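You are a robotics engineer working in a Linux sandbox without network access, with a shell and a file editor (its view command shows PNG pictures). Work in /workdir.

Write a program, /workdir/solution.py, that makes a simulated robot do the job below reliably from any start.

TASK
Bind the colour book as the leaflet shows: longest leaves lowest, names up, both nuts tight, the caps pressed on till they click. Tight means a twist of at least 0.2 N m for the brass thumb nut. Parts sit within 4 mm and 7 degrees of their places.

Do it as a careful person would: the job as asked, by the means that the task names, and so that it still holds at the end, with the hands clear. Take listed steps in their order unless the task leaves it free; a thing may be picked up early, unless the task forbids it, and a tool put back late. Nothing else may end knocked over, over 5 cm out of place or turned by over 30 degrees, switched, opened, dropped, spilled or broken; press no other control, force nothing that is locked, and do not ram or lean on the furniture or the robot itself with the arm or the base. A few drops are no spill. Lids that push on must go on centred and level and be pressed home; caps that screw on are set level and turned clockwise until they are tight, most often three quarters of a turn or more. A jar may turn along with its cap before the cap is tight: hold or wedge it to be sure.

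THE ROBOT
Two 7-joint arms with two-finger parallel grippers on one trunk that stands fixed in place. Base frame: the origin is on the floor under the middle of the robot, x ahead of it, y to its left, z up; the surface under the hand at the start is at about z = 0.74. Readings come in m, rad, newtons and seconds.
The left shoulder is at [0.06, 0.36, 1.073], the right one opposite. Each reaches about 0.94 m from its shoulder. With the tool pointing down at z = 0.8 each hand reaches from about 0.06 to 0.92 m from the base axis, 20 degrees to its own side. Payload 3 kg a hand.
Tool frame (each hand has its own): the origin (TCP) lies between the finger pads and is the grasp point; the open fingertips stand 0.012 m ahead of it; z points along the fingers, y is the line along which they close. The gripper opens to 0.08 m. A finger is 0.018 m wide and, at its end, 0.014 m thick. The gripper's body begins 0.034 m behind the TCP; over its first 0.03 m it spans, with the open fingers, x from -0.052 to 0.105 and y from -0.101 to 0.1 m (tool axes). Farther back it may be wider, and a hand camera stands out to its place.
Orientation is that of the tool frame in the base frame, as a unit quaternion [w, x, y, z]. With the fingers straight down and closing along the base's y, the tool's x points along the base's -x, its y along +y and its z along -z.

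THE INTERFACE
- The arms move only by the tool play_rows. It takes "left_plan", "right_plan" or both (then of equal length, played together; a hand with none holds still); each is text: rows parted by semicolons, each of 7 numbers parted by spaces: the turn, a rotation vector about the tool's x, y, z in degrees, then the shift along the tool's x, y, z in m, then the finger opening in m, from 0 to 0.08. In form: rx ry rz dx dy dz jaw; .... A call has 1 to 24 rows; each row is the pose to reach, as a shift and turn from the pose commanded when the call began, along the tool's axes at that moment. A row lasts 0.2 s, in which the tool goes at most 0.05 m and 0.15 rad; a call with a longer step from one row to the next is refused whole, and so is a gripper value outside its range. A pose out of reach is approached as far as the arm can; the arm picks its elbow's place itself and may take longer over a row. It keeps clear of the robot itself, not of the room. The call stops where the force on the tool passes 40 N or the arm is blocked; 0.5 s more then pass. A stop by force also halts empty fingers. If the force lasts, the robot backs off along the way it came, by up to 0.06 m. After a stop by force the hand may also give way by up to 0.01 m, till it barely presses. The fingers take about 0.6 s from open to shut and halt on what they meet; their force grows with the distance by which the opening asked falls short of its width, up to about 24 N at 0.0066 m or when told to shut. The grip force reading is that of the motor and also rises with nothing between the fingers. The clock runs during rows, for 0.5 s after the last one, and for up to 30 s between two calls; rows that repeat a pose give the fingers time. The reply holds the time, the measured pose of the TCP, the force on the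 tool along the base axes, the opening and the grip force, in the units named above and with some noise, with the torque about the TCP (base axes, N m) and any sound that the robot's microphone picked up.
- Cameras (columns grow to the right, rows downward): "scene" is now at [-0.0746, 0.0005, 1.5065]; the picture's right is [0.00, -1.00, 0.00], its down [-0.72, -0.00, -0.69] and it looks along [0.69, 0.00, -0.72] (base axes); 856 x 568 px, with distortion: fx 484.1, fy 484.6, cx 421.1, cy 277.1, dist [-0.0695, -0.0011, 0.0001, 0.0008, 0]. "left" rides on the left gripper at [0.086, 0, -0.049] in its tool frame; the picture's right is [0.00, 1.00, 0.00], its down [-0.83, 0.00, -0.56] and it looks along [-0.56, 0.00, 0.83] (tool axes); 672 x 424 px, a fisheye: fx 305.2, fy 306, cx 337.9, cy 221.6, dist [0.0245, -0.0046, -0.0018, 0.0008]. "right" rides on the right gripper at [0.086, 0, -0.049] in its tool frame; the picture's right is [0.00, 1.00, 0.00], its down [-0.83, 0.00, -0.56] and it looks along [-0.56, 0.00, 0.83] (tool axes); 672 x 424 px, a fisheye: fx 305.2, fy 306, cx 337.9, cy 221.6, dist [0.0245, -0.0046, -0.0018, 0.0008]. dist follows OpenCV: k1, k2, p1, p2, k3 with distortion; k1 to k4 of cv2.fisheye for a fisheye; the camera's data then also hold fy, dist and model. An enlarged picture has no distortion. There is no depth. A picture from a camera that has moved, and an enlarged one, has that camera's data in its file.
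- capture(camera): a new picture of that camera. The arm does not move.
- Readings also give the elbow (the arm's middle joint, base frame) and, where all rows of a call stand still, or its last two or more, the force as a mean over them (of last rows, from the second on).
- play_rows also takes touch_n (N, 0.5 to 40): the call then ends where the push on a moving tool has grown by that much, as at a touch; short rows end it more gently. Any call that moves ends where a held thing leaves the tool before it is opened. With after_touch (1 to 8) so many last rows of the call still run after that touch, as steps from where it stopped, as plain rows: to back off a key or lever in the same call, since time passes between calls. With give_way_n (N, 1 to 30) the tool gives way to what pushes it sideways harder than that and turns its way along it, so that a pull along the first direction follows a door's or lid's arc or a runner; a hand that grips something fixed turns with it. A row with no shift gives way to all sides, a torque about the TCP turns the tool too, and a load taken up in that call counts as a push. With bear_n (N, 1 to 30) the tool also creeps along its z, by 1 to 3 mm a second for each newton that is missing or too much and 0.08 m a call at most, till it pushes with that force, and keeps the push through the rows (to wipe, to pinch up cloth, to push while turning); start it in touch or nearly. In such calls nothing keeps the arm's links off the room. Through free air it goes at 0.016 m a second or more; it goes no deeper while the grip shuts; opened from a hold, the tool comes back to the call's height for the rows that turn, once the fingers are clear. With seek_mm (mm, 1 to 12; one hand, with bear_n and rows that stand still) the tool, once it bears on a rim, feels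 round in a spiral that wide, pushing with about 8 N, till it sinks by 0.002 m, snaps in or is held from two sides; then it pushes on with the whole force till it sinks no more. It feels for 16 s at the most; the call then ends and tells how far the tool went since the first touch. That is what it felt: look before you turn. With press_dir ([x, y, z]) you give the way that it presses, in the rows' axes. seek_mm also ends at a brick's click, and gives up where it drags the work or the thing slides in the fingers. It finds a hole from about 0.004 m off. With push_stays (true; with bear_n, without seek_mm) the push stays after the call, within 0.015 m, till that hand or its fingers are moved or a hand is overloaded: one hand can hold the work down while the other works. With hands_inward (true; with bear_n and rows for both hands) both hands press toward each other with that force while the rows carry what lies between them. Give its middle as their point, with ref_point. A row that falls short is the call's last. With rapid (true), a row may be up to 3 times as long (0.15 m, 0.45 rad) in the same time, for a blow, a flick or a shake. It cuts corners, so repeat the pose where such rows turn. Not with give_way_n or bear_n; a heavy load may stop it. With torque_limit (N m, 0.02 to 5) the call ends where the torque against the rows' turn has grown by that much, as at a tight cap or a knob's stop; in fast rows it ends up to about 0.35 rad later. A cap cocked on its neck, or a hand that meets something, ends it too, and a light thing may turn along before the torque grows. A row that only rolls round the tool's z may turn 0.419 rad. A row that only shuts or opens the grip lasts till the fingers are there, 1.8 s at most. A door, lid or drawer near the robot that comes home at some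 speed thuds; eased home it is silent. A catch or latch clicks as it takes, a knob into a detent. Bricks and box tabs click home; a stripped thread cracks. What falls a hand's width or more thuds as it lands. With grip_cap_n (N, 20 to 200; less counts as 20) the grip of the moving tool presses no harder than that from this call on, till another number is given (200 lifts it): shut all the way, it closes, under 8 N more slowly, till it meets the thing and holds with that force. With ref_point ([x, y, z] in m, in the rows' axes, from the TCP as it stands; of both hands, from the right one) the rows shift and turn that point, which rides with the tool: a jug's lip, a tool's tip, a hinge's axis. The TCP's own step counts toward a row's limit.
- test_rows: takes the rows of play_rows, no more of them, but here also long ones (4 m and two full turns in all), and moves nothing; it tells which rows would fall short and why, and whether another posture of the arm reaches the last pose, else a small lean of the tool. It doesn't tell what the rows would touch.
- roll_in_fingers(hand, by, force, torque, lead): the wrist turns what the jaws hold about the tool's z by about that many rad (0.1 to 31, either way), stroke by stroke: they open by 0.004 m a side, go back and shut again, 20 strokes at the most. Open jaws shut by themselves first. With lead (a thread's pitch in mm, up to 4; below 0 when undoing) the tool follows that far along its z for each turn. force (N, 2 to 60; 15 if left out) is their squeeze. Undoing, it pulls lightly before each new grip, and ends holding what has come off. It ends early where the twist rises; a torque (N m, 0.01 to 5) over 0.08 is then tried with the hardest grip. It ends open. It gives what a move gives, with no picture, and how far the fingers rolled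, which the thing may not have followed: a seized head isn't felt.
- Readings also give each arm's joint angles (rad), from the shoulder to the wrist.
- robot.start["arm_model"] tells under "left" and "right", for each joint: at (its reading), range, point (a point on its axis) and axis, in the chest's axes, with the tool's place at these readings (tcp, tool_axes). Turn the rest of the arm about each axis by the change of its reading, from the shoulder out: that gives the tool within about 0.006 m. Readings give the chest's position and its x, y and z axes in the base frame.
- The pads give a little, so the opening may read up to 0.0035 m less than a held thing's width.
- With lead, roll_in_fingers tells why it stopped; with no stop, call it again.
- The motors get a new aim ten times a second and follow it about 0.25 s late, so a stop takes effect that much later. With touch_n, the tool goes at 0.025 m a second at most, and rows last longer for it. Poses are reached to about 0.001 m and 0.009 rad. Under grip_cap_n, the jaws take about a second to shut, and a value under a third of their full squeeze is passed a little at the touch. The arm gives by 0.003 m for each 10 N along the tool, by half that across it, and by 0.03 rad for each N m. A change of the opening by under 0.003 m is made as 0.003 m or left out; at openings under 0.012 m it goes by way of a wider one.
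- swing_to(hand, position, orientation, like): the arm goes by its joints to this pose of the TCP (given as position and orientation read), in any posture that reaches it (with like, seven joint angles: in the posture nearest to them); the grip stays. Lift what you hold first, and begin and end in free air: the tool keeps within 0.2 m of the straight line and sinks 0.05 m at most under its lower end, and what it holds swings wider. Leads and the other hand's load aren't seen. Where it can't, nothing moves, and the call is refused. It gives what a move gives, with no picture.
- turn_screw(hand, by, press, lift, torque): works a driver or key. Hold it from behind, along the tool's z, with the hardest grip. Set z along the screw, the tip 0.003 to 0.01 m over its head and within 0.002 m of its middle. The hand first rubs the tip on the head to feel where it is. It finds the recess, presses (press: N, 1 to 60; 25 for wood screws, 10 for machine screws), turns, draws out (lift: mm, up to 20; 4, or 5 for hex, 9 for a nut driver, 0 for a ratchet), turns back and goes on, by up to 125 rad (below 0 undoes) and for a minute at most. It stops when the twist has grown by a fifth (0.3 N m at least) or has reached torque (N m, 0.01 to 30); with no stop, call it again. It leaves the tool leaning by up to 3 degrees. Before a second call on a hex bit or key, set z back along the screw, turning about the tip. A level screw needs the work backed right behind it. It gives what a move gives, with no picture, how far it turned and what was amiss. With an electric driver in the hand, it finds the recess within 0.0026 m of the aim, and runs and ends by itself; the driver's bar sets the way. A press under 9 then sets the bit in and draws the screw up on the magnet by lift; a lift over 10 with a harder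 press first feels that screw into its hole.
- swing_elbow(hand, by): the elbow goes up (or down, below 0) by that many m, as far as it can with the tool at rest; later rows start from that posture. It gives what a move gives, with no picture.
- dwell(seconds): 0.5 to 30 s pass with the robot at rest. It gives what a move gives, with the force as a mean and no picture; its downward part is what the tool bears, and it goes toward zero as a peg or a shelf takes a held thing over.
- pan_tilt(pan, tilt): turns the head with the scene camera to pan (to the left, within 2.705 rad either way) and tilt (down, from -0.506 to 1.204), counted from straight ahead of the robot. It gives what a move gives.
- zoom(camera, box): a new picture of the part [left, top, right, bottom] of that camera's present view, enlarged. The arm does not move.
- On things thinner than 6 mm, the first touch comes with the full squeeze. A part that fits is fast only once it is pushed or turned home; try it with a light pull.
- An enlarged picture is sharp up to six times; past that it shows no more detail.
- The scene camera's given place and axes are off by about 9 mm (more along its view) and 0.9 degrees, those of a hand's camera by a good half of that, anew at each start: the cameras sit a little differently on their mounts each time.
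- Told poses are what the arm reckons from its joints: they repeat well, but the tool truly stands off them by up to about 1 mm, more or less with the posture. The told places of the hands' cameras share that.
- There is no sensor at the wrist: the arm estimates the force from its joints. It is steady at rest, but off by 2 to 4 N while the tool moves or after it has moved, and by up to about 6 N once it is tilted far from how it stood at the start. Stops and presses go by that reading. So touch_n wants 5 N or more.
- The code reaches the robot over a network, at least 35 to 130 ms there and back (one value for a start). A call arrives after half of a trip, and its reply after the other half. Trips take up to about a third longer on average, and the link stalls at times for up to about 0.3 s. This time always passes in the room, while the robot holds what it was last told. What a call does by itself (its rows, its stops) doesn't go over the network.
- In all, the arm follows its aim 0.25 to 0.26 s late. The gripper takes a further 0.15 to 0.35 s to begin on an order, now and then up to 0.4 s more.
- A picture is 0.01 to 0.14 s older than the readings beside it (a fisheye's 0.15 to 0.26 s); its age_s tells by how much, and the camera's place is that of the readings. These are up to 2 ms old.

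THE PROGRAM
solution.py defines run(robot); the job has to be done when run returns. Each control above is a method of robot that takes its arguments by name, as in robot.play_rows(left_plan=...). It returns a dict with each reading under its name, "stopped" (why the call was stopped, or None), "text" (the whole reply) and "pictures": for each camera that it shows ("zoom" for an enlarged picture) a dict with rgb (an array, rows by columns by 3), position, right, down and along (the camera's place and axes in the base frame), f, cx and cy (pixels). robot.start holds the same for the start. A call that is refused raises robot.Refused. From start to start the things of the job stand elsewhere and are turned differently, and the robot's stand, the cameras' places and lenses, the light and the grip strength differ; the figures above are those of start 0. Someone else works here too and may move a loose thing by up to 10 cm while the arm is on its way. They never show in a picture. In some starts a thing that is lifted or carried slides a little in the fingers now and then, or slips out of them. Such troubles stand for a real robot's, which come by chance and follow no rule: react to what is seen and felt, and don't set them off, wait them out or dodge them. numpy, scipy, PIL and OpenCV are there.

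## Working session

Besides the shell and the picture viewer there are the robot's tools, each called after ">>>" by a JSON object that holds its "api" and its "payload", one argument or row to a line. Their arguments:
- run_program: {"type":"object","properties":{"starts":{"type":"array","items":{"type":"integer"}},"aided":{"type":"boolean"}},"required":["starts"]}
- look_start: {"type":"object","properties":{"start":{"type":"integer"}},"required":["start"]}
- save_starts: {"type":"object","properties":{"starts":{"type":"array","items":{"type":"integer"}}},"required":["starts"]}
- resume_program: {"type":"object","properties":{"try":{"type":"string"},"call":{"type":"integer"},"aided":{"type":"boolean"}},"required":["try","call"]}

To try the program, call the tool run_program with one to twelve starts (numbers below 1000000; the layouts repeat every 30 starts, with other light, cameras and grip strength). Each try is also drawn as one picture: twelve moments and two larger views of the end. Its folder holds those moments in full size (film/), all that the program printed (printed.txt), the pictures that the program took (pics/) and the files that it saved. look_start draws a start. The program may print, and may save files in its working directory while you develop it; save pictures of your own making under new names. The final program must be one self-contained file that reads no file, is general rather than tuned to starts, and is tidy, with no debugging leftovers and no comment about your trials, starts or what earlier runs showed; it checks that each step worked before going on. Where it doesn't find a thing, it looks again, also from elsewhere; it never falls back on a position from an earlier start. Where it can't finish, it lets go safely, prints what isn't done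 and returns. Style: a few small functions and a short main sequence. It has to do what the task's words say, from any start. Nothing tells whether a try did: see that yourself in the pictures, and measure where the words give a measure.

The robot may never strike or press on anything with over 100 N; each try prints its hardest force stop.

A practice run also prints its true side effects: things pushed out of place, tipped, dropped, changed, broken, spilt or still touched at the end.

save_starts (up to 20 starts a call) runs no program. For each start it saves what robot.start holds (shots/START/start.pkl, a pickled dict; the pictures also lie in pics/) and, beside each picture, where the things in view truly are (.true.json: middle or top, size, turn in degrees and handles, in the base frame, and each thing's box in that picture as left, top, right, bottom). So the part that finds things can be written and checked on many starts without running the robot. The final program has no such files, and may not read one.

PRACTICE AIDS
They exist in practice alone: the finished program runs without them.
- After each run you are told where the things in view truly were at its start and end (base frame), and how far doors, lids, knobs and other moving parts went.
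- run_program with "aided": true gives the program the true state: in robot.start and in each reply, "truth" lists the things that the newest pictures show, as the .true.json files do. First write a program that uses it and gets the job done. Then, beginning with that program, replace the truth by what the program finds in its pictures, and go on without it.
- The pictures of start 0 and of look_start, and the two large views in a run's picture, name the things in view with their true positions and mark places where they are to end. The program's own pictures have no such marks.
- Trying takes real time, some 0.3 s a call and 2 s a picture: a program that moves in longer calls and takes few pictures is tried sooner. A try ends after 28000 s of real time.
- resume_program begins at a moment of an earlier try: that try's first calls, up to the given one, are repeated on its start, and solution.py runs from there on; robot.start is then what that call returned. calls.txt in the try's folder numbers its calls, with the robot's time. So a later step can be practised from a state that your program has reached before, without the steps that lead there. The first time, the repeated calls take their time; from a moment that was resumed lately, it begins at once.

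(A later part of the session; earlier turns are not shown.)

View /tmp/s.png

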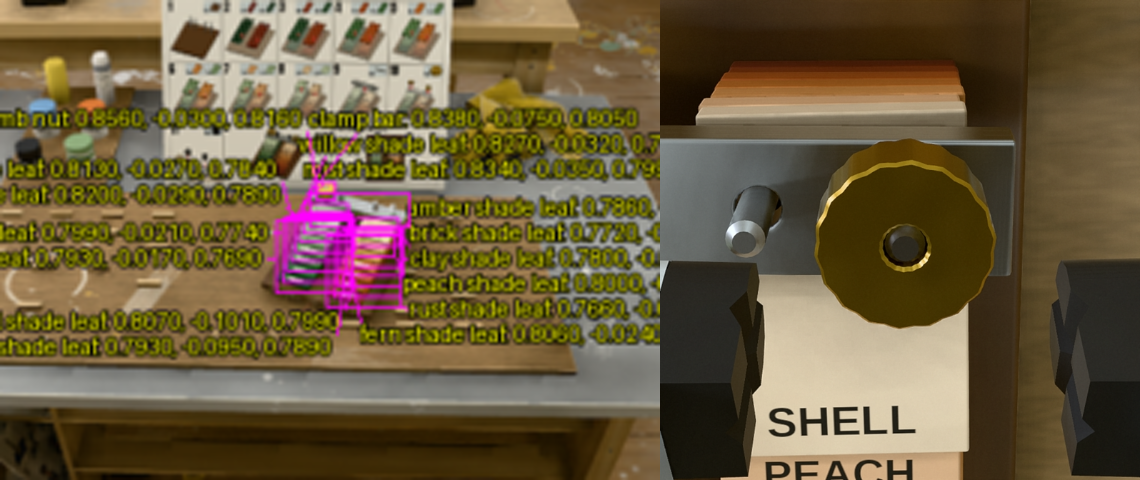

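```bash
cd /workdir && ls && wc -l src/*.py
```

```text
__pycache__
dev
pics
runs
shots
solution.py
src
start0
tools
  191 src/a_core.py
  249 src/b_plates.py
  244 src/c_arm.py
  136 src/d_survey.py
  161 src/e_stack.py
  211 src/f_small.py
  337 src/g_mount.py
   80 src/h_bench.py
   12 src/i_main.py
 1621 total
```

```bash
cd /workdir && cat src/a_core.py src/b_plates.py src/c_arm.py
```

```text
"""Bind the colour book: stack the leaves on their posts, lay the bar, tighten the nuts, cap the posts.

Lengths are in metres and angles in degrees. A frame is a 4 x 4 matrix in the robot's base frame.
A hand's attitude is a yaw (where its camera side points) and a lean (camera side up when positive).
"""
import itertools
from dataclasses import dataclass

import cv2
import numpy as np
from scipy import ndimage
from scipy.optimize import least_squares
from scipy.spatial.transform import Rotation
import pickle, time  #DBG
LOG = open('log.txt', 'a')  #DBG
SHOTS = [0]  #DBG
np.set_printoptions(precision=4, suppress=True, linewidth=200)  #DBG
def log(*a): print(*a, file=LOG); LOG.flush()  #DBG

# Heights of the work place.
TABLE = 0.740
MAT = TABLE + 0.0085
LEAF_REST = MAT + 0.013
BOARD = MAT + 0.012
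PLAIN_TIP = BOARD + 0.0545
THREAD_TIP = BOARD + 0.0565

# How far behind the posts the leaflet stands.
LEAFLET = 0.15

# Sizes of the parts.
LENGTHS = (0.156, 0.141, 0.126, 0.111, 0.096, 0.081, 0.066)
LEAF_WIDTH, LEAF_THICK, LEAF_HEAD = 0.0454, 0.005, 0.014
BAR_LENGTH, BAR_WIDTH, BAR_THICK = 0.132, 0.024, 0.007
PITCH, HOLE_RADIUS, POST_RADIUS = 0.024, 0.0038, 0.003
BAR_SEAT = BOARD + len(LENGTHS) * LEAF_THICK + BAR_THICK

UP = np.array([0.0, 0.0, 1.0])
FINGERS_DOWN = np.diag([1.0, -1.0, -1.0, 1.0])


class Trouble(Exception):
    """A step did not work out."""


# ---------------------------------------------------------------- geometry

def frame(position, yaw=0.0, pitch=0.0, roll=0.0):
    T = np.eye(4)
    T[:3, :3] = Rotation.from_euler("ZXY", [yaw, roll, pitch], degrees=True).as_matrix()
    T[:3, 3] = position
    return T


def nudged(T, step):
    """The frame turned about its origin by step[:3] (rad) and shifted by step[3:], in its own axes."""
    D = np.eye(4)
    D[:3, :3] = Rotation.from_rotvec(step[:3]).as_matrix()
    D[:3, 3] = step[3:6]
    return T @ D


def step_between(A, B):
    """The turn and shift, in A's axes, that make B of A."""
    D = np.linalg.inv(A) @ B
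    return np.r_[Rotation.from_matrix(D[:3, :3]).as_rotvec(), D[:3, 3]]


def carry(T, points):
    return np.asarray(points, float) @ T[:3, :3].T + T[:3, 3]


def heading(vector):
    return float(np.degrees(np.arctan2(vector[1], vector[0])))


def direction(yaw):
    return frame([0, 0, 0], yaw)[:3, 0]


def tilt_of(axis):
    return float(np.degrees(np.arccos(np.clip(axis[2], -1, 1))))


def wrap(angle, centre=0.0):
    return (angle - centre + 180) % 360 - 180 + centre


def unit(vectors):
    return vectors / (np.linalg.norm(vectors, axis=-1, keepdims=True) + 1e-9)


def spokes(count):
    a = np.linspace(0, 2 * np.pi, count, endpoint=False)
    return np.stack([np.cos(a), np.sin(a), np.zeros(count)], 1)


@dataclass
class Pose:
    """Where a hand is to be; roll is the slope of the line along which its fingers close."""
    position: np.ndarray
    yaw: float
    lean: float
    roll: float = 0.0

    @property
    def angles(self):
        return np.array([self.yaw, self.lean, self.roll])

    @property
    def matrix(self):
        return frame(self.position, self.yaw, -self.lean, self.roll) @ FINGERS_DOWN

    def shifted(self, step):
        return Pose(self.position + step, *self.angles)

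    def at_height(self, z):
        return self.shifted((z - self.position[2]) * UP)

    def towards(self, other, share):
        return Pose(self.position + share * (other.position - self.position),
                    *self.angles + share * (other.angles - self.angles))


def pose_putting(point, place, *angles):
    """The pose that brings a point of the tool frame to a place."""
    return Pose(place - carry(Pose(np.zeros(3), *angles).matrix, point), *angles)


# ---------------------------------------------------------------- pictures

def camera_frame(picture):
    T = np.eye(4)
    T[:3, :3] = Rotation.from_matrix(np.array([picture[k] for k in ("right", "down", "along")]).T).as_matrix()
    T[:3, 3] = picture["position"]
    return T


class View:
    """A picture and the camera that took it; `fix` corrects the camera's seat on its mount."""

    def __init__(self, picture, fix=np.zeros(6), tool=None, opening=0.0):
        self.picture, self.tool, self.opening = picture, tool, opening
        self.told = camera_frame(picture)
        self.T = nudged(self.told, fix)
        self.light = None

    def project(self, points, camera=None):
        T, lens = self.T if camera is None else camera, self.picture
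        X = (np.asarray(points) - T[:3, 3]) @ T[:3, :3]
        xy = X[..., :2] / np.maximum(X[..., 2:], 1e-4)
        if lens.get("model") == "fisheye":
            r = np.linalg.norm(xy, axis=-1, keepdims=True) + 1e-9
            angle = np.arctan(r)
            xy = xy / r * angle * np.polyval([*lens["dist"][::-1], 1], angle ** 2)
        return xy * [lens["f"], lens.get("fy", lens["f"])] + [lens["cx"], lens["cy"]]

    def sees(self, points, margin=3):
        uv, size = self.project(points), np.array(self.picture["rgb"].shape[1::-1])
        return np.all((uv > margin) & (uv < size - 1 - margin), axis=-1) & ~self.behind_fingers(points)

    def behind_fingers(self, points):
        """Whether the lines of sight to these points pass through the fingers or the hand."""
        if self.tool is None:
            return np.zeros(np.shape(points)[:-1], bool)
        eye, points = (carry(np.linalg.inv(self.tool), p) for p in (self.T[:3, 3], points))
        hidden = False
        for x in (-0.010, 0.0, 0.010):
            share = (x - eye[0]) / (points[..., 0] - eye[0] - 1e-9)
            hit = eye + share[..., None] * (points - eye)
            side = np.abs(hit[..., 1]) - self.opening / 2
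            finger = (side > -0.0015) & (side < 0.016 + np.maximum(-hit[..., 2], 0)) & (hit[..., 2] < 0.0135)
            hidden = hidden | ((share > 0) & (share < 1.1) & (finger | (hit[..., 2] < -0.03)))
        return hidden

    def colours(self, points):
        """Logarithmic colours at a sheet of points, so that differences are ratios of light."""
        if self.light is None:
            self.light = np.log(self.picture["rgb"].astype(np.float32) + 12)
        uv = np.clip(self.project(points), -9, 9999).astype(np.float32)
        return cv2.remap(self.light, uv[..., 0], uv[..., 1], cv2.INTER_LINEAR, borderMode=cv2.BORDER_REPLICATE)

    def from_above(self, z, reach, step):
        """The level plane at height z round the camera: its points and their colours."""
        ticks = np.arange(-reach, reach, step)
        x, y = np.meshgrid(self.T[0, 3] + ticks, self.T[1, 3] + ticks, indexing="ij")
        points = np.stack([x, y, np.full_like(x, z)], -1)
        return points, self.colours(points)

    def pixel_size(self, point):
        return np.linalg.norm(point - self.T[:3, 3]) / self.picture["f"]


# ---------------------------------------------------------------- finding flat parts and posts

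LYING = (0.004, 0.004, 0.05, 0.002, 0.002, 0.001)
LOOSE = (0.1, 0.1, 0.1, 0.004, 0.004, 0.004)
HELD = (0.01, 0.05, 0.02, 0.004, 0.002, 0.003)


def ring(centre, radius, count=32):
    """Edge points of a hole or post, with directions leading off the plain surface round it."""
    return np.hstack([centre + radius * spokes(count), -spokes(count)])


def straight(start, end, outward):
    count = int(np.linalg.norm(np.subtract(end, start)) / 0.002)
    return np.hstack([np.linspace(start, end, count + 4)[2:-2], np.tile(outward, (count, 1))])


@dataclass
class Plate:
    """A leaf or the bar. Its frame lies in its top face amid its holes; a leaf reaches out along -x."""
    length: float
    T: np.ndarray
    redness: float = 0.0
    fit: float = 0.0

    @property
    def is_bar(self):
        return self.length == BAR_LENGTH

    @property
    def name(self):
        return "the bar" if self.is_bar else f"a leaf of {self.length * 1000:.0f} mm"

    @property
    def thick(self):
        return BAR_THICK if self.is_bar else LEAF_THICK

    @property
    def width(self):
        return BAR_WIDTH if self.is_bar else LEAF_WIDTH

    @property
    def gape(self):
        """How wide the fingers open for it; there is little room between the bar and the board."""
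        return self.width + (0.006 if self.is_bar else 0.014)

    @property
    def holes(self):
        places = (-2, -1, 1, 2) if self.is_bar else (-0.5, 0.5)
        return np.array([[0, PITCH * k, 0] for k in places])

    @property
    def corners(self):
        front, back, side = ((BAR_WIDTH / 2, -BAR_WIDTH / 2, BAR_LENGTH / 2) if self.is_bar
                             else (LEAF_HEAD, LEAF_HEAD - self.length, LEAF_WIDTH / 2))
        return np.array([[front, -side, 0], [front, side, 0], [back, side, 0], [back, -side, 0]])

    @property
    def middle(self):
        return carry(self.T, self.corners.mean(0))

    @property
    def edges(self):
        """Its sides and holes; a leaf's far end, where the name is printed, is left out."""
        c = self.corners
        sides = [straight(c[k], c[(k + 1) % 4], spokes(4)[k]) for k in range(4) if self.is_bar or k != 2]
        return sides + [ring(hole, HOLE_RADIUS) for hole in self.holes]


def first_edges(view, points, directions, span):
    """Walk across each expected edge: how far off the first clear change of colour lies, and if there is one."""
    pixel = view.pixel_size(points.mean(0))
    steps = np.arange(-span - 3 * pixel, span + 3 * pixel, pixel / 2)
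    lines = points[:, None] + directions[:, None] * steps[None, :, None]
    along = np.cross(directions, points - view.T[:3, 3])
    along *= pixel / np.linalg.norm(along, axis=1)[:, None]
    colours = np.exp([view.colours(lines + k * along[:, None]) for k in (-2, -1, 0, 1, 2)]).mean(0)
    colours /= colours.mean(1, keepdims=True)
    slope = 2 * np.linalg.norm(ndimage.gaussian_filter1d(colours, 2.0, axis=1, order=1), axis=2)
    inner = slope[:, 1:-1]
    peaks = (inner >= slope[:, :-2]) & (inner > slope[:, 2:]) & (np.abs(steps[1:-1]) < span)
    peaks &= inner > np.maximum(0.3 * (inner * peaks).max(1, keepdims=True), 0.03)
    row, k = np.arange(len(points)), peaks.argmax(1) + 1
    before, top, after = slope[row, k - 1], slope[row, k], slope[row, k + 1]
    offsets = steps[k] + pixel / 4 * (before - after) / np.minimum(before - 2 * top + after, -1e-6)
    return offsets, peaks.any(1) & view.sees(points, 6)


def best_shift(view, edges, T, span, step, turn=0.0):
    """The frame shifted and turned in its own plane to where the picture has most contrast across these edges."""
    ticks = np.arange(-span, span + step / 2, step)
    shifts = np.array([(x, y, 0) for x in ticks for y in ticks])
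    turns = int(np.radians(turn) * np.abs(edges[:, :2]).max() / step / 2 + 0.5)
    best = (0.0, T)
    for turned in (T @ frame([0, 0, 0], yaw) for yaw in np.linspace(-turn, turn, 2 * turns + 1) * bool(turns)):
        inner, outer = (view.colours(carry(turned, shifts[:, None] + edges[:, :3] + k * step * edges[:, 3:]))
                        for k in (-1, 1))
        contrast = np.tanh(np.linalg.norm(inner - outer, axis=2) / 0.25).mean(1)
        if contrast.max() > best[0]:
            best = (contrast.max(), turned @ frame(shifts[contrast.argmax()]))
    log('contrast', round(best[0], 2))  #DBG
    return best[1]


def softened(misses, scale):
    """Misses for a least-squares fit in which the large ones count little."""
    return np.sign(misses) * scale * np.sqrt(np.log1p((misses / scale) ** 2))


def fit_edges(view, edges, T, freedom, spans=(0.003, 0.0015, 0.001), wall=0.0):
    """Move a frame till its edges lie on the picture's; `freedom` is the doubt in each turn (rad) and shift.

    Where the wall under an edge is in sight, the picture may have the edge anywhere on it.
    Returns the frame and, for each edge point, whether the picture has an edge there."""
    start, x, freedom = T, np.zeros(6), np.asarray(freedom)
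    pixel = view.pixel_size(T[:3, 3])
    grain = max(pixel, 0.0004)
    for span in spans:
        points, directions = carry(T, edges[:, :3]), edges[:, 3:] @ T[:3, :3].T
        offsets, found = first_edges(view, points, directions, max(span, 2.5 * pixel))
        seen = view.project(points + directions * offsets[:, None])
        run = view.project(points + 1e-4 * np.cross(T[:3, 2], directions)) - view.project(points)
        across = run[:, ::-1] * [-1, 1] / (np.linalg.norm(run, axis=1)[:, None] + 1e-9)
        walls = np.maximum(((view.project(points - wall * T[:3, 2]) - view.project(points)) * across).sum(1), 0)

        def misses(x):
            beyond = ((seen - view.project(carry(nudged(start, x * freedom), edges[:, :3]))) * across).sum(1)
            return (beyond - 0.9 * np.clip(beyond, 0, walls)) * pixel / grain

        scale, weight = max(0.7, span / grain / 8), np.sqrt(100 / len(edges))
        x = least_squares(lambda x: np.r_[weight * softened(misses(x)[found], scale), x], x, max_nfev=30).x
        T = nudged(start, x * freedom)
    return T, found & (np.abs(misses(x)) < 1.5)


def spots(view, z, reach, inner, outer):
    """Round spots in a level plane: its points, and each one's colour less that of twelve points round it."""
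    points, colours = view.from_above(z, reach, 0.001)
    middle, smooth = cv2.GaussianBlur(colours, (0, 0), inner * 1000 / 2), cv2.GaussianBlur(colours, (0, 0), 0.6)
    offsets = np.round(spokes(12)[:, :2] * outer * 1000).astype(int)
    return points, np.array([middle - np.roll(smooth, k, (0, 1)) for k in offsets])


def summits(points, strength, least):
    tops = (strength == ndimage.maximum_filter(strength, 9)) & (strength > least)
    return points[tops][np.argsort(-strength[tops])]


def find_holes(view, z, reach=0.3):
    points, contrast = spots(view, z, reach, 0.003, 0.006)
    strength = np.linalg.norm(contrast.mean(0), axis=2) - 2 * np.linalg.norm(contrast.std(0), axis=2)
    return summits(points, strength * view.sees(points), 0.12)[:120]


def hole_pairs(view, z=LEAF_REST):
    """Frames amid two holes that are a pitch apart, with y along the pair."""
    return [frame((a + b) / 2, heading(b - a) + 90) for a, b in itertools.combinations(find_holes(view, z), 2)
            if abs(np.linalg.norm(a - b) - PITCH) < 0.003]


def fit_plate(view, plate, freedom, spans=(0.003, 0.0015, 0.001), doubt=0.0):
    """The plate where the picture shows it, or None if one of its sides or holes in view is not there."""
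    pieces = [piece[view.sees(carry(plate.T, piece[:, :3]), 8)] for piece in plate.edges]
    pieces = [piece for piece in pieces if len(piece) > 5]
    if len(pieces) < 5:
        return None
    T, good = fit_edges(view, np.vstack(pieces), plate.T, freedom, spans, plate.thick)
    shares = [part.mean() for part in np.split(good, np.cumsum([len(piece) for piece in pieces])[:-1])]
    plate.shares = np.round(shares, 2)  #DBG
    if min(shares) < 0.5 - doubt or np.mean(shares) < 0.8 - doubt:
        return None
    return Plate(plate.length, T, plate.redness, np.mean(shares))


def redness_of(view, leaf):
    """Red against green in a leaf, less that of the ground beside it, which takes the camera's cast out."""
< truncated lines 370-382 >
...norm(colours[:, :2] - colours[:, 2:], axis=2).mean(1)
    faint = ndimage.binary_opening(contrast < 0.45 * np.median(contrast[:55]), np.ones(6))
    end = 50 + faint[50:].argmax()
    length = min(LENGTHS, key=lambda length: abs(length - reach[end]))
    leaf.reach = reach[end]  #DBG
    return length if view.sees(strips[20:end + 6]).all() and abs(length - reach[end]) < 0.006 else None


def find_plates(view, z=LEAF_REST, freedom=LYING):
    """The leaves and the bar that lie in plain sight at about height z."""
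    found = []
    for pair, turn in itertools.product(hole_pairs(view, z), (0, 180)):
        T = pair @ frame([0, 0, 0], turn)
        leaf = fit_plate(view, Plate(LENGTHS[-1], T), freedom)
        if leaf:
            leaf.length = leaf_length(view, leaf)
            plate = leaf.length and Plate(leaf.length, leaf.T, redness_of(view, leaf), leaf.fit)
        else:
            T = T @ frame([0, 1.5 * PITCH, 0.002]) @ frame([0, 0, 0], 180 * (T[0, 0] < 0))
            plate = fit_plate(view, Plate(BAR_LENGTH, T), freedom)
        if plate and all(np.linalg.norm(plate.T[:3, 3] - other.T[:3, 3]) > 0.006 for other in found):
            found.append(plate)
    return found


POSTS = np.array([[0, PITCH * k, tip - BOARD] for k, tip in
                  ((2, THREAD_TIP), (1, PLAIN_TIP), (-1, PLAIN_TIP), (-2, THREAD_TIP))])


def find_board(view):
    """How well four bright tips stand in a row, and the board's frame: in its top face, x away from the robot."""
    points, contrast = spots(view, PLAIN_TIP, 0.25, 0.003, 0.007)
    bright = np.sort(contrast[..., 2], axis=0)[3] * view.sees(points)
    bright = ndimage.maximum_filter(bright, 5)
    best = (0.0, None)
    for yaw in range(-40, 41, 2):
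        offsets = np.round(carry(frame([0, 0, 0], yaw), POSTS)[:, :2] * 1000).astype(int)
        each = np.array([np.roll(bright, -k, (0, 1)) for k in offsets])
        score = (2 * each.min(0) + each.mean(0)) / 3
        if score.max() > best[0]:
            best = (score.max(), frame([*points.reshape(-1, 3)[score.argmax(), :2], BOARD], yaw))
    log('board', best[0])  #DBG
    return best


def fit_board(view, board, posts=POSTS, doubt=0.008):
    """The board's frame from a close picture of some of its posts' tips, or None if they are not there."""
    about = frame(posts.mean(0))
    edges = np.vstack([ring(post - drop * UP, radius, 24) for post in posts - about[:3, 3]
                       for drop, radius in ((0.0013, POST_RADIUS), (0, POST_RADIUS - 0.00115))])
    edges = edges[view.sees(carry(board @ about, edges[:, :3]), 12)]
    if len(edges) < 40 * min(len(posts), 2):
        return None
    several = len(posts) > 1
    T = best_shift(view, edges, board @ about, doubt, 0.0003, 600 * doubt * several)
    freedom = [1e-6, 1e-6, 0.02, 0.002, 0.002, 0.001] if several else [1e-6, 1e-6, 1e-6, 0.002, 0.002, 1e-6]
    T, good = fit_edges(view, edges, T, freedom, (0.0007, 0.0005, 0.0005))
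    log('fit_board', (T @ np.linalg.inv(about))[:3, 3], round(heading(T[:, 0]), 2), len(edges), good.mean().round(2))  #DBG
    return T @ np.linalg.inv(about) if good.mean() > 0.75 else None


# ---------------------------------------------------------------- the arms

LONGEST_STRETCH = 0.712


def pad_corner(lean):
    """The finger pads' lowest corner in the tool frame."""
    return np.array([-0.009 * np.sign(lean), 0, 0.013])


def hand_boxes(jaw):
    """The half of the hand at y > 0 as boxes in the tool frame: housing, two cameras, finger, finger tip and wrist."""
    w = jaw / 2
    return np.array([[(-0.024, 0, -0.1), (0.024, 0.101, -0.034)],
                     [(-0.052, 0, -0.08), (-0.02, 0.016, -0.04)],
                     [(0.06, 0, -0.07), (0.102, 0.016, -0.039)],
                     [(-0.01, w + 0.006, -0.034), (0.01, w + 0.026, -0.014)],
                     [(-0.009, w, -0.014), (0.009, w + 0.014, 0.012)],
                     [(-0.05, 0, -0.25), (0.05, 0.05, -0.1)]])


def clearance(pose, jaw, points):
    """How near the hand comes to any of these points."""
    points = carry(np.linalg.inv(pose.matrix), points)[:, None]
    points[..., 1] = np.abs(points[..., 1])
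    low, high = hand_boxes(jaw).transpose(1, 0, 2)
    return np.linalg.norm(np.maximum(np.maximum(low - points, points - high), 0), axis=2).min()


def post_lines(board, posts=POSTS):
    return carry(board, np.vstack([np.linspace(post * [1, 1, 0], post, 24) for post in posts]))


def leg(start, end, speed=1.0):
    """Poses for the rows from one pose to another, starting and ending softly."""
    turn = np.linalg.norm(end.angles - start.angles)
    count = int(max(np.linalg.norm(end.position - start.position) / 0.044, turn / 7.6) / speed) + 1
    shares = np.cumsum([0.5] + [1.0] * (count - 1) + [0.4, 0.1])
    return [start.towards(end, share) for share in shares / shares[-1]]


class Arm:
    def __init__(self, robot, side):
        self.robot, self.side = robot, side
        self.outward = 1 if side == "left" else -1
        self.shoulder = np.array([0.06, 0.36 * self.outward, 1.073])
        self.pose, self.jaw, self.held = Pose(None, 140.0 * self.outward, 0.0), 0.08, 0.0
        self.source, self.sounds = None, ""
        self.read(robot.start)
        self.aim = self.T
        self.mount = np.linalg.inv(self.T) @ camera_frame(robot.start["pictures"][side])
        self.lens = robot.start["pictures"][side]
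        self.fix = np.zeros(6)
        self.board = None
        self.partner = None

    def call(self, control, **arguments):
        try:
            reply = getattr(self.robot, control)(**arguments)
        except self.robot.Refused as refusal:
            raise Trouble(f"the robot refuses {control}: {refusal}") from None
        self.sounds += str(reply.get("heard", ""))
        return reply

    def read(self, reply):
        w, *xyz = reply[self.side + "_orientation"]
        self.T = np.eye(4)
        self.T[:3, :3] = Rotation.from_quat([*xyz, w]).as_matrix()
        self.T[:3, 3] = reply[self.side + "_position"]
        self.pose = self.pose_of(self.T)
        self.width = reply[self.side + "_width"]
        self.force = np.array(reply[self.side + "_force"])
        self.moment = np.array(reply[self.side + "_moment"])
        self.joints = reply[self.side + "_joint angles"]
        self.stopped = reply["stopped"]
        self.reply = reply  #DBG

    def pose_of(self, T):
        yaw, roll, pitch = Rotation.from_matrix((T @ FINGERS_DOWN)[:3, :3]).as_euler("ZXY", degrees=True)
        return Pose(T[:3, 3].copy(), wrap(yaw, self.pose.yaw), -pitch, roll)

    @property
    def asked(self):
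        return self.pose_of(self.aim)

    def plan(self, rows):
        """The text for rows given as (pose, opening)."""
        steps = [(step_between(self.aim, pose.matrix), jaw) for pose, jaw in rows]
        return {self.side + "_plan": "; ".join(
            " ".join(f"{v:.5f}" for v in (*np.degrees(step[:3]), *step[3:], jaw)) for step, jaw in steps)}

    def can_reach(self, *poses):
        return "would fall short" not in self.call("test_rows", **self.plan([(pose, self.jaw) for pose in poses]))["text"]

    def play(self, rows, **options):
        self.jaw = rows[-1][1]
        reply = self.call("play_rows", **self.plan(rows), **options)
        self.read(reply)
        self.partner.read(reply)
        if self.stopped:
            self.partner.aim = self.partner.T
        if "out of reach" in reply["text"] and self.off(rows[-1][0]) > 0.002:
            self.stopped = self.stopped or "out of reach"
        self.aim = self.T if self.stopped else rows[-1][0].matrix
        if "out of reach" in reply["text"]: log('   SHORT', [l for l in reply['text'].split('\n') if 'out of reach' in l])  #DBG
        r = self.reply; log('   ', self.side[0], len(rows), 'err', ((self.pose.position - rows[-1][0].position) * 1e3).round(1), round(self.pose.yaw - rows[-1][0].yaw, 1), round(self.pose.lean - rows[-1][0].lean, 1), 'at', self.pose.position, round(self.pose.yaw), round(self.pose.lean), round(self.pose.roll, 1), 'f', self.force, 'w', self.width, r[self.side + '_gripper_force'], 'j', np.round(r[self.side + '_joint angles'], 1), r['clock'], options or '', (self.stopped or '')[:70], {k: v for k, v in r.items() if k[:4] not in ('left', 'righ', 'ches', 'head', 'text', 'cloc', 'stop', 'pict', 'trut')} or '')  #DBG
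        if self.held and self.width < self.held - 0.005:
            self.held = 0.0
            raise Trouble("a part slipped out of the fingers")

    def go(self, target, jaw=None, speed=1.0, **options):
        """Move in a straight line; tells whether the hand got there without being stopped."""
        jaw = self.jaw if jaw is None else jaw
        for pieces in range(len(leg(self.asked, target, speed)) // 21 + 1, 0, -1):
            poses = leg(self.asked, self.asked.towards(target, 1 / pieces), speed)
            self.play([(pose, jaw) for pose in poses + poses[-1:]][:24], **options)
            if self.stopped:
                return False
        return True

    def off(self, target):
        """How far the fingers' surroundings are from where a pose would have them."""
        turn = np.radians(np.linalg.norm(self.pose.angles - target.angles))
        return np.linalg.norm(self.pose.position - target.position) + 0.04 * turn

    def recheck(self, share):
        """In free air: take up a share of the difference between where the hand is and where it was sent."""
        self.aim = nudged(self.aim, step_between(self.aim, self.T) * share)

    def reach(self, target, jaw=None, within=0.004):
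        """Move through free air, and correct till the hand is there."""
        for _ in range(3):
            self.go(target, jaw)
            there = self.off(target) < within
            self.recheck(0.3 if there else 1.0)
            if there:
                return
            if self.off(target) > 0.008:
                break
        if self.off(target) > max(within, 0.005):
            raise Trouble(f"the {self.side} hand does not get to {target.position.round(3)}")

    def cross(self, target, jaw=None, within=0.004):
        """Move at height, drawing the arm in on the way where the straight line is out of reach."""
        limit = max(LONGEST_STRETCH, self.stretch(self.asked), self.stretch(target)) + 0.001
        inward = (self.shoulder - target.position) * [1, 1, 0]
        for pull in np.arange(0, 0.3, 0.02):
            via = self.asked.towards(target, 0.5).shifted(pull * inward)
            if max(map(self.stretch, leg(self.asked, via) + leg(via, target))) < limit:
                break
        if pull:
            self.go(via, jaw)
        self.reach(target, jaw, within)

    def travel(self, target, jaw=None, within=0.004, height=0.87):
        """Rise, cross over and come down."""
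        if abs(self.joints[2]) > 1.5:
            self.park()
        height = max(height, target.position[2])
        if self.pose.position[2] < height - 0.02:
            self.reach(self.pose.at_height(height))
        if target.position[2] < height - 0.02:
            self.cross(target.at_height(height), jaw)
        self.cross(target, jaw, within)

    def fingers(self, jaw):
        self.held = 0.0
        self.play([(self.asked, jaw)] * 2)

    def grip(self, least, most):
        """Shut the fingers; tells whether they hold a thing of about the expected size."""
        self.fingers(0.0)
        if least < self.width < most:
            self.held, self.source = self.width, self.pose
        return bool(self.held)

    def let_go(self):
        """Put back what the hand holds where it was taken from, and stand aside."""
        self.recheck(1.0)
        if self.held:
            self.travel(self.source.shifted(0.02 * UP))
            self.go(self.source.shifted(0.0005 * UP), speed=0.1, touch_n=7)
        if 0.003 < self.width and self.jaw < 0.07 and self.pose.position[2] < 0.85:
            self.fingers(self.width + 0.007)
        self.park()

    def park(self):
        """Stand aside, and unwind the shoulder if the elbow has wandered round it."""
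        rest = Pose(np.array([0.62, 0.46 * self.outward, 0.98]), 40.0 * self.outward, 10.0)
        if self.off(rest) > 0.02:
            self.reach(self.pose.at_height(max(self.pose.position[2], 0.93)), within=0.015)
            self.go(rest)
        if abs(self.joints[2]) > 0.4:
            x, y, z, w = Rotation.from_matrix(rest.matrix[:3, :3]).as_quat()
            self.read(self.call("swing_to", hand=self.side, position=rest.position.tolist(), orientation=[w, x, y, z],
                                like=[0.15, 0.2, 0.0, 2.1, 0.0, 0.8, -2.2]))
            log('   swing', self.pose.position, self.pose.angles, self.joints, self.reply['clock'], self.stopped)  #DBG
        self.aim = self.T

    def take_turn(self):
        self.partner.park()

    def look(self, points=None):
        """A new picture, enlarged round the points if some are given."""
        if points is None:
            picture = self.call("capture", camera=self.side)["pictures"][self.side]
        else:
            uv = View(self.lens).project(points, nudged(self.T @ self.mount, self.fix))
            size = np.array(self.lens["rgb"].shape[1::-1])
            half = np.clip(np.ptp(uv, axis=0).max() / 2 + 8, 50, 160)
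            middle = np.clip((uv.min(0) + uv.max(0)) / 2, half, size - 1 - half)
            box = [int(v) for v in (*(middle - half), *(middle + half))]
            picture = self.call("zoom", camera=self.side, box=box)["pictures"]["zoom"]
        SHOTS[0] += 1; log('  shot', SHOTS[0]); pickle.dump(dict(picture={k: v for k, v in picture.items() if k != 'rgb'}, jpg=cv2.imencode('.png', picture['rgb'])[1], fix=self.fix, tool=self.T, opening=self.width), open('shot%03d.pkl' % SHOTS[0], 'wb'))  #DBG
        return View(picture, self.fix, self.T, self.width)

    @property
    def eye(self):
        return nudged(self.T @ self.mount, self.fix)[:3, 3]

    def note_board(self, board):
        self.board = self.partner.board = board

    def within_reach(self, pose):
        """The pose, drawn towards the shoulder as far as need be."""
        while self.stretch(pose) > LONGEST_STRETCH:
            pose = pose.shifted((self.shoulder - pose.position) * [0.01, 0.01, 0])
        return pose

    def bearing(self, place):
        return heading(np.asarray(place) - self.shoulder)

    def looking_at(self, place, distance, yaw=0.0, lean=28.0):
        """The pose with a place in the middle of the camera's picture."""
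        return pose_putting(carry(nudged(self.mount, self.fix), [0, 0, distance]), np.asarray(place), yaw, lean)

    def stretch(self, pose):
        """How far the wrist is from the shoulder at best; the arm's straight length is 0.719 m."""
        axis = pose.matrix[:3, 2]
        line = pose.position - 0.207 * axis - self.shoulder
        along = line @ axis
        return np.hypot(along, np.linalg.norm(line - along * axis) - 0.088)
```

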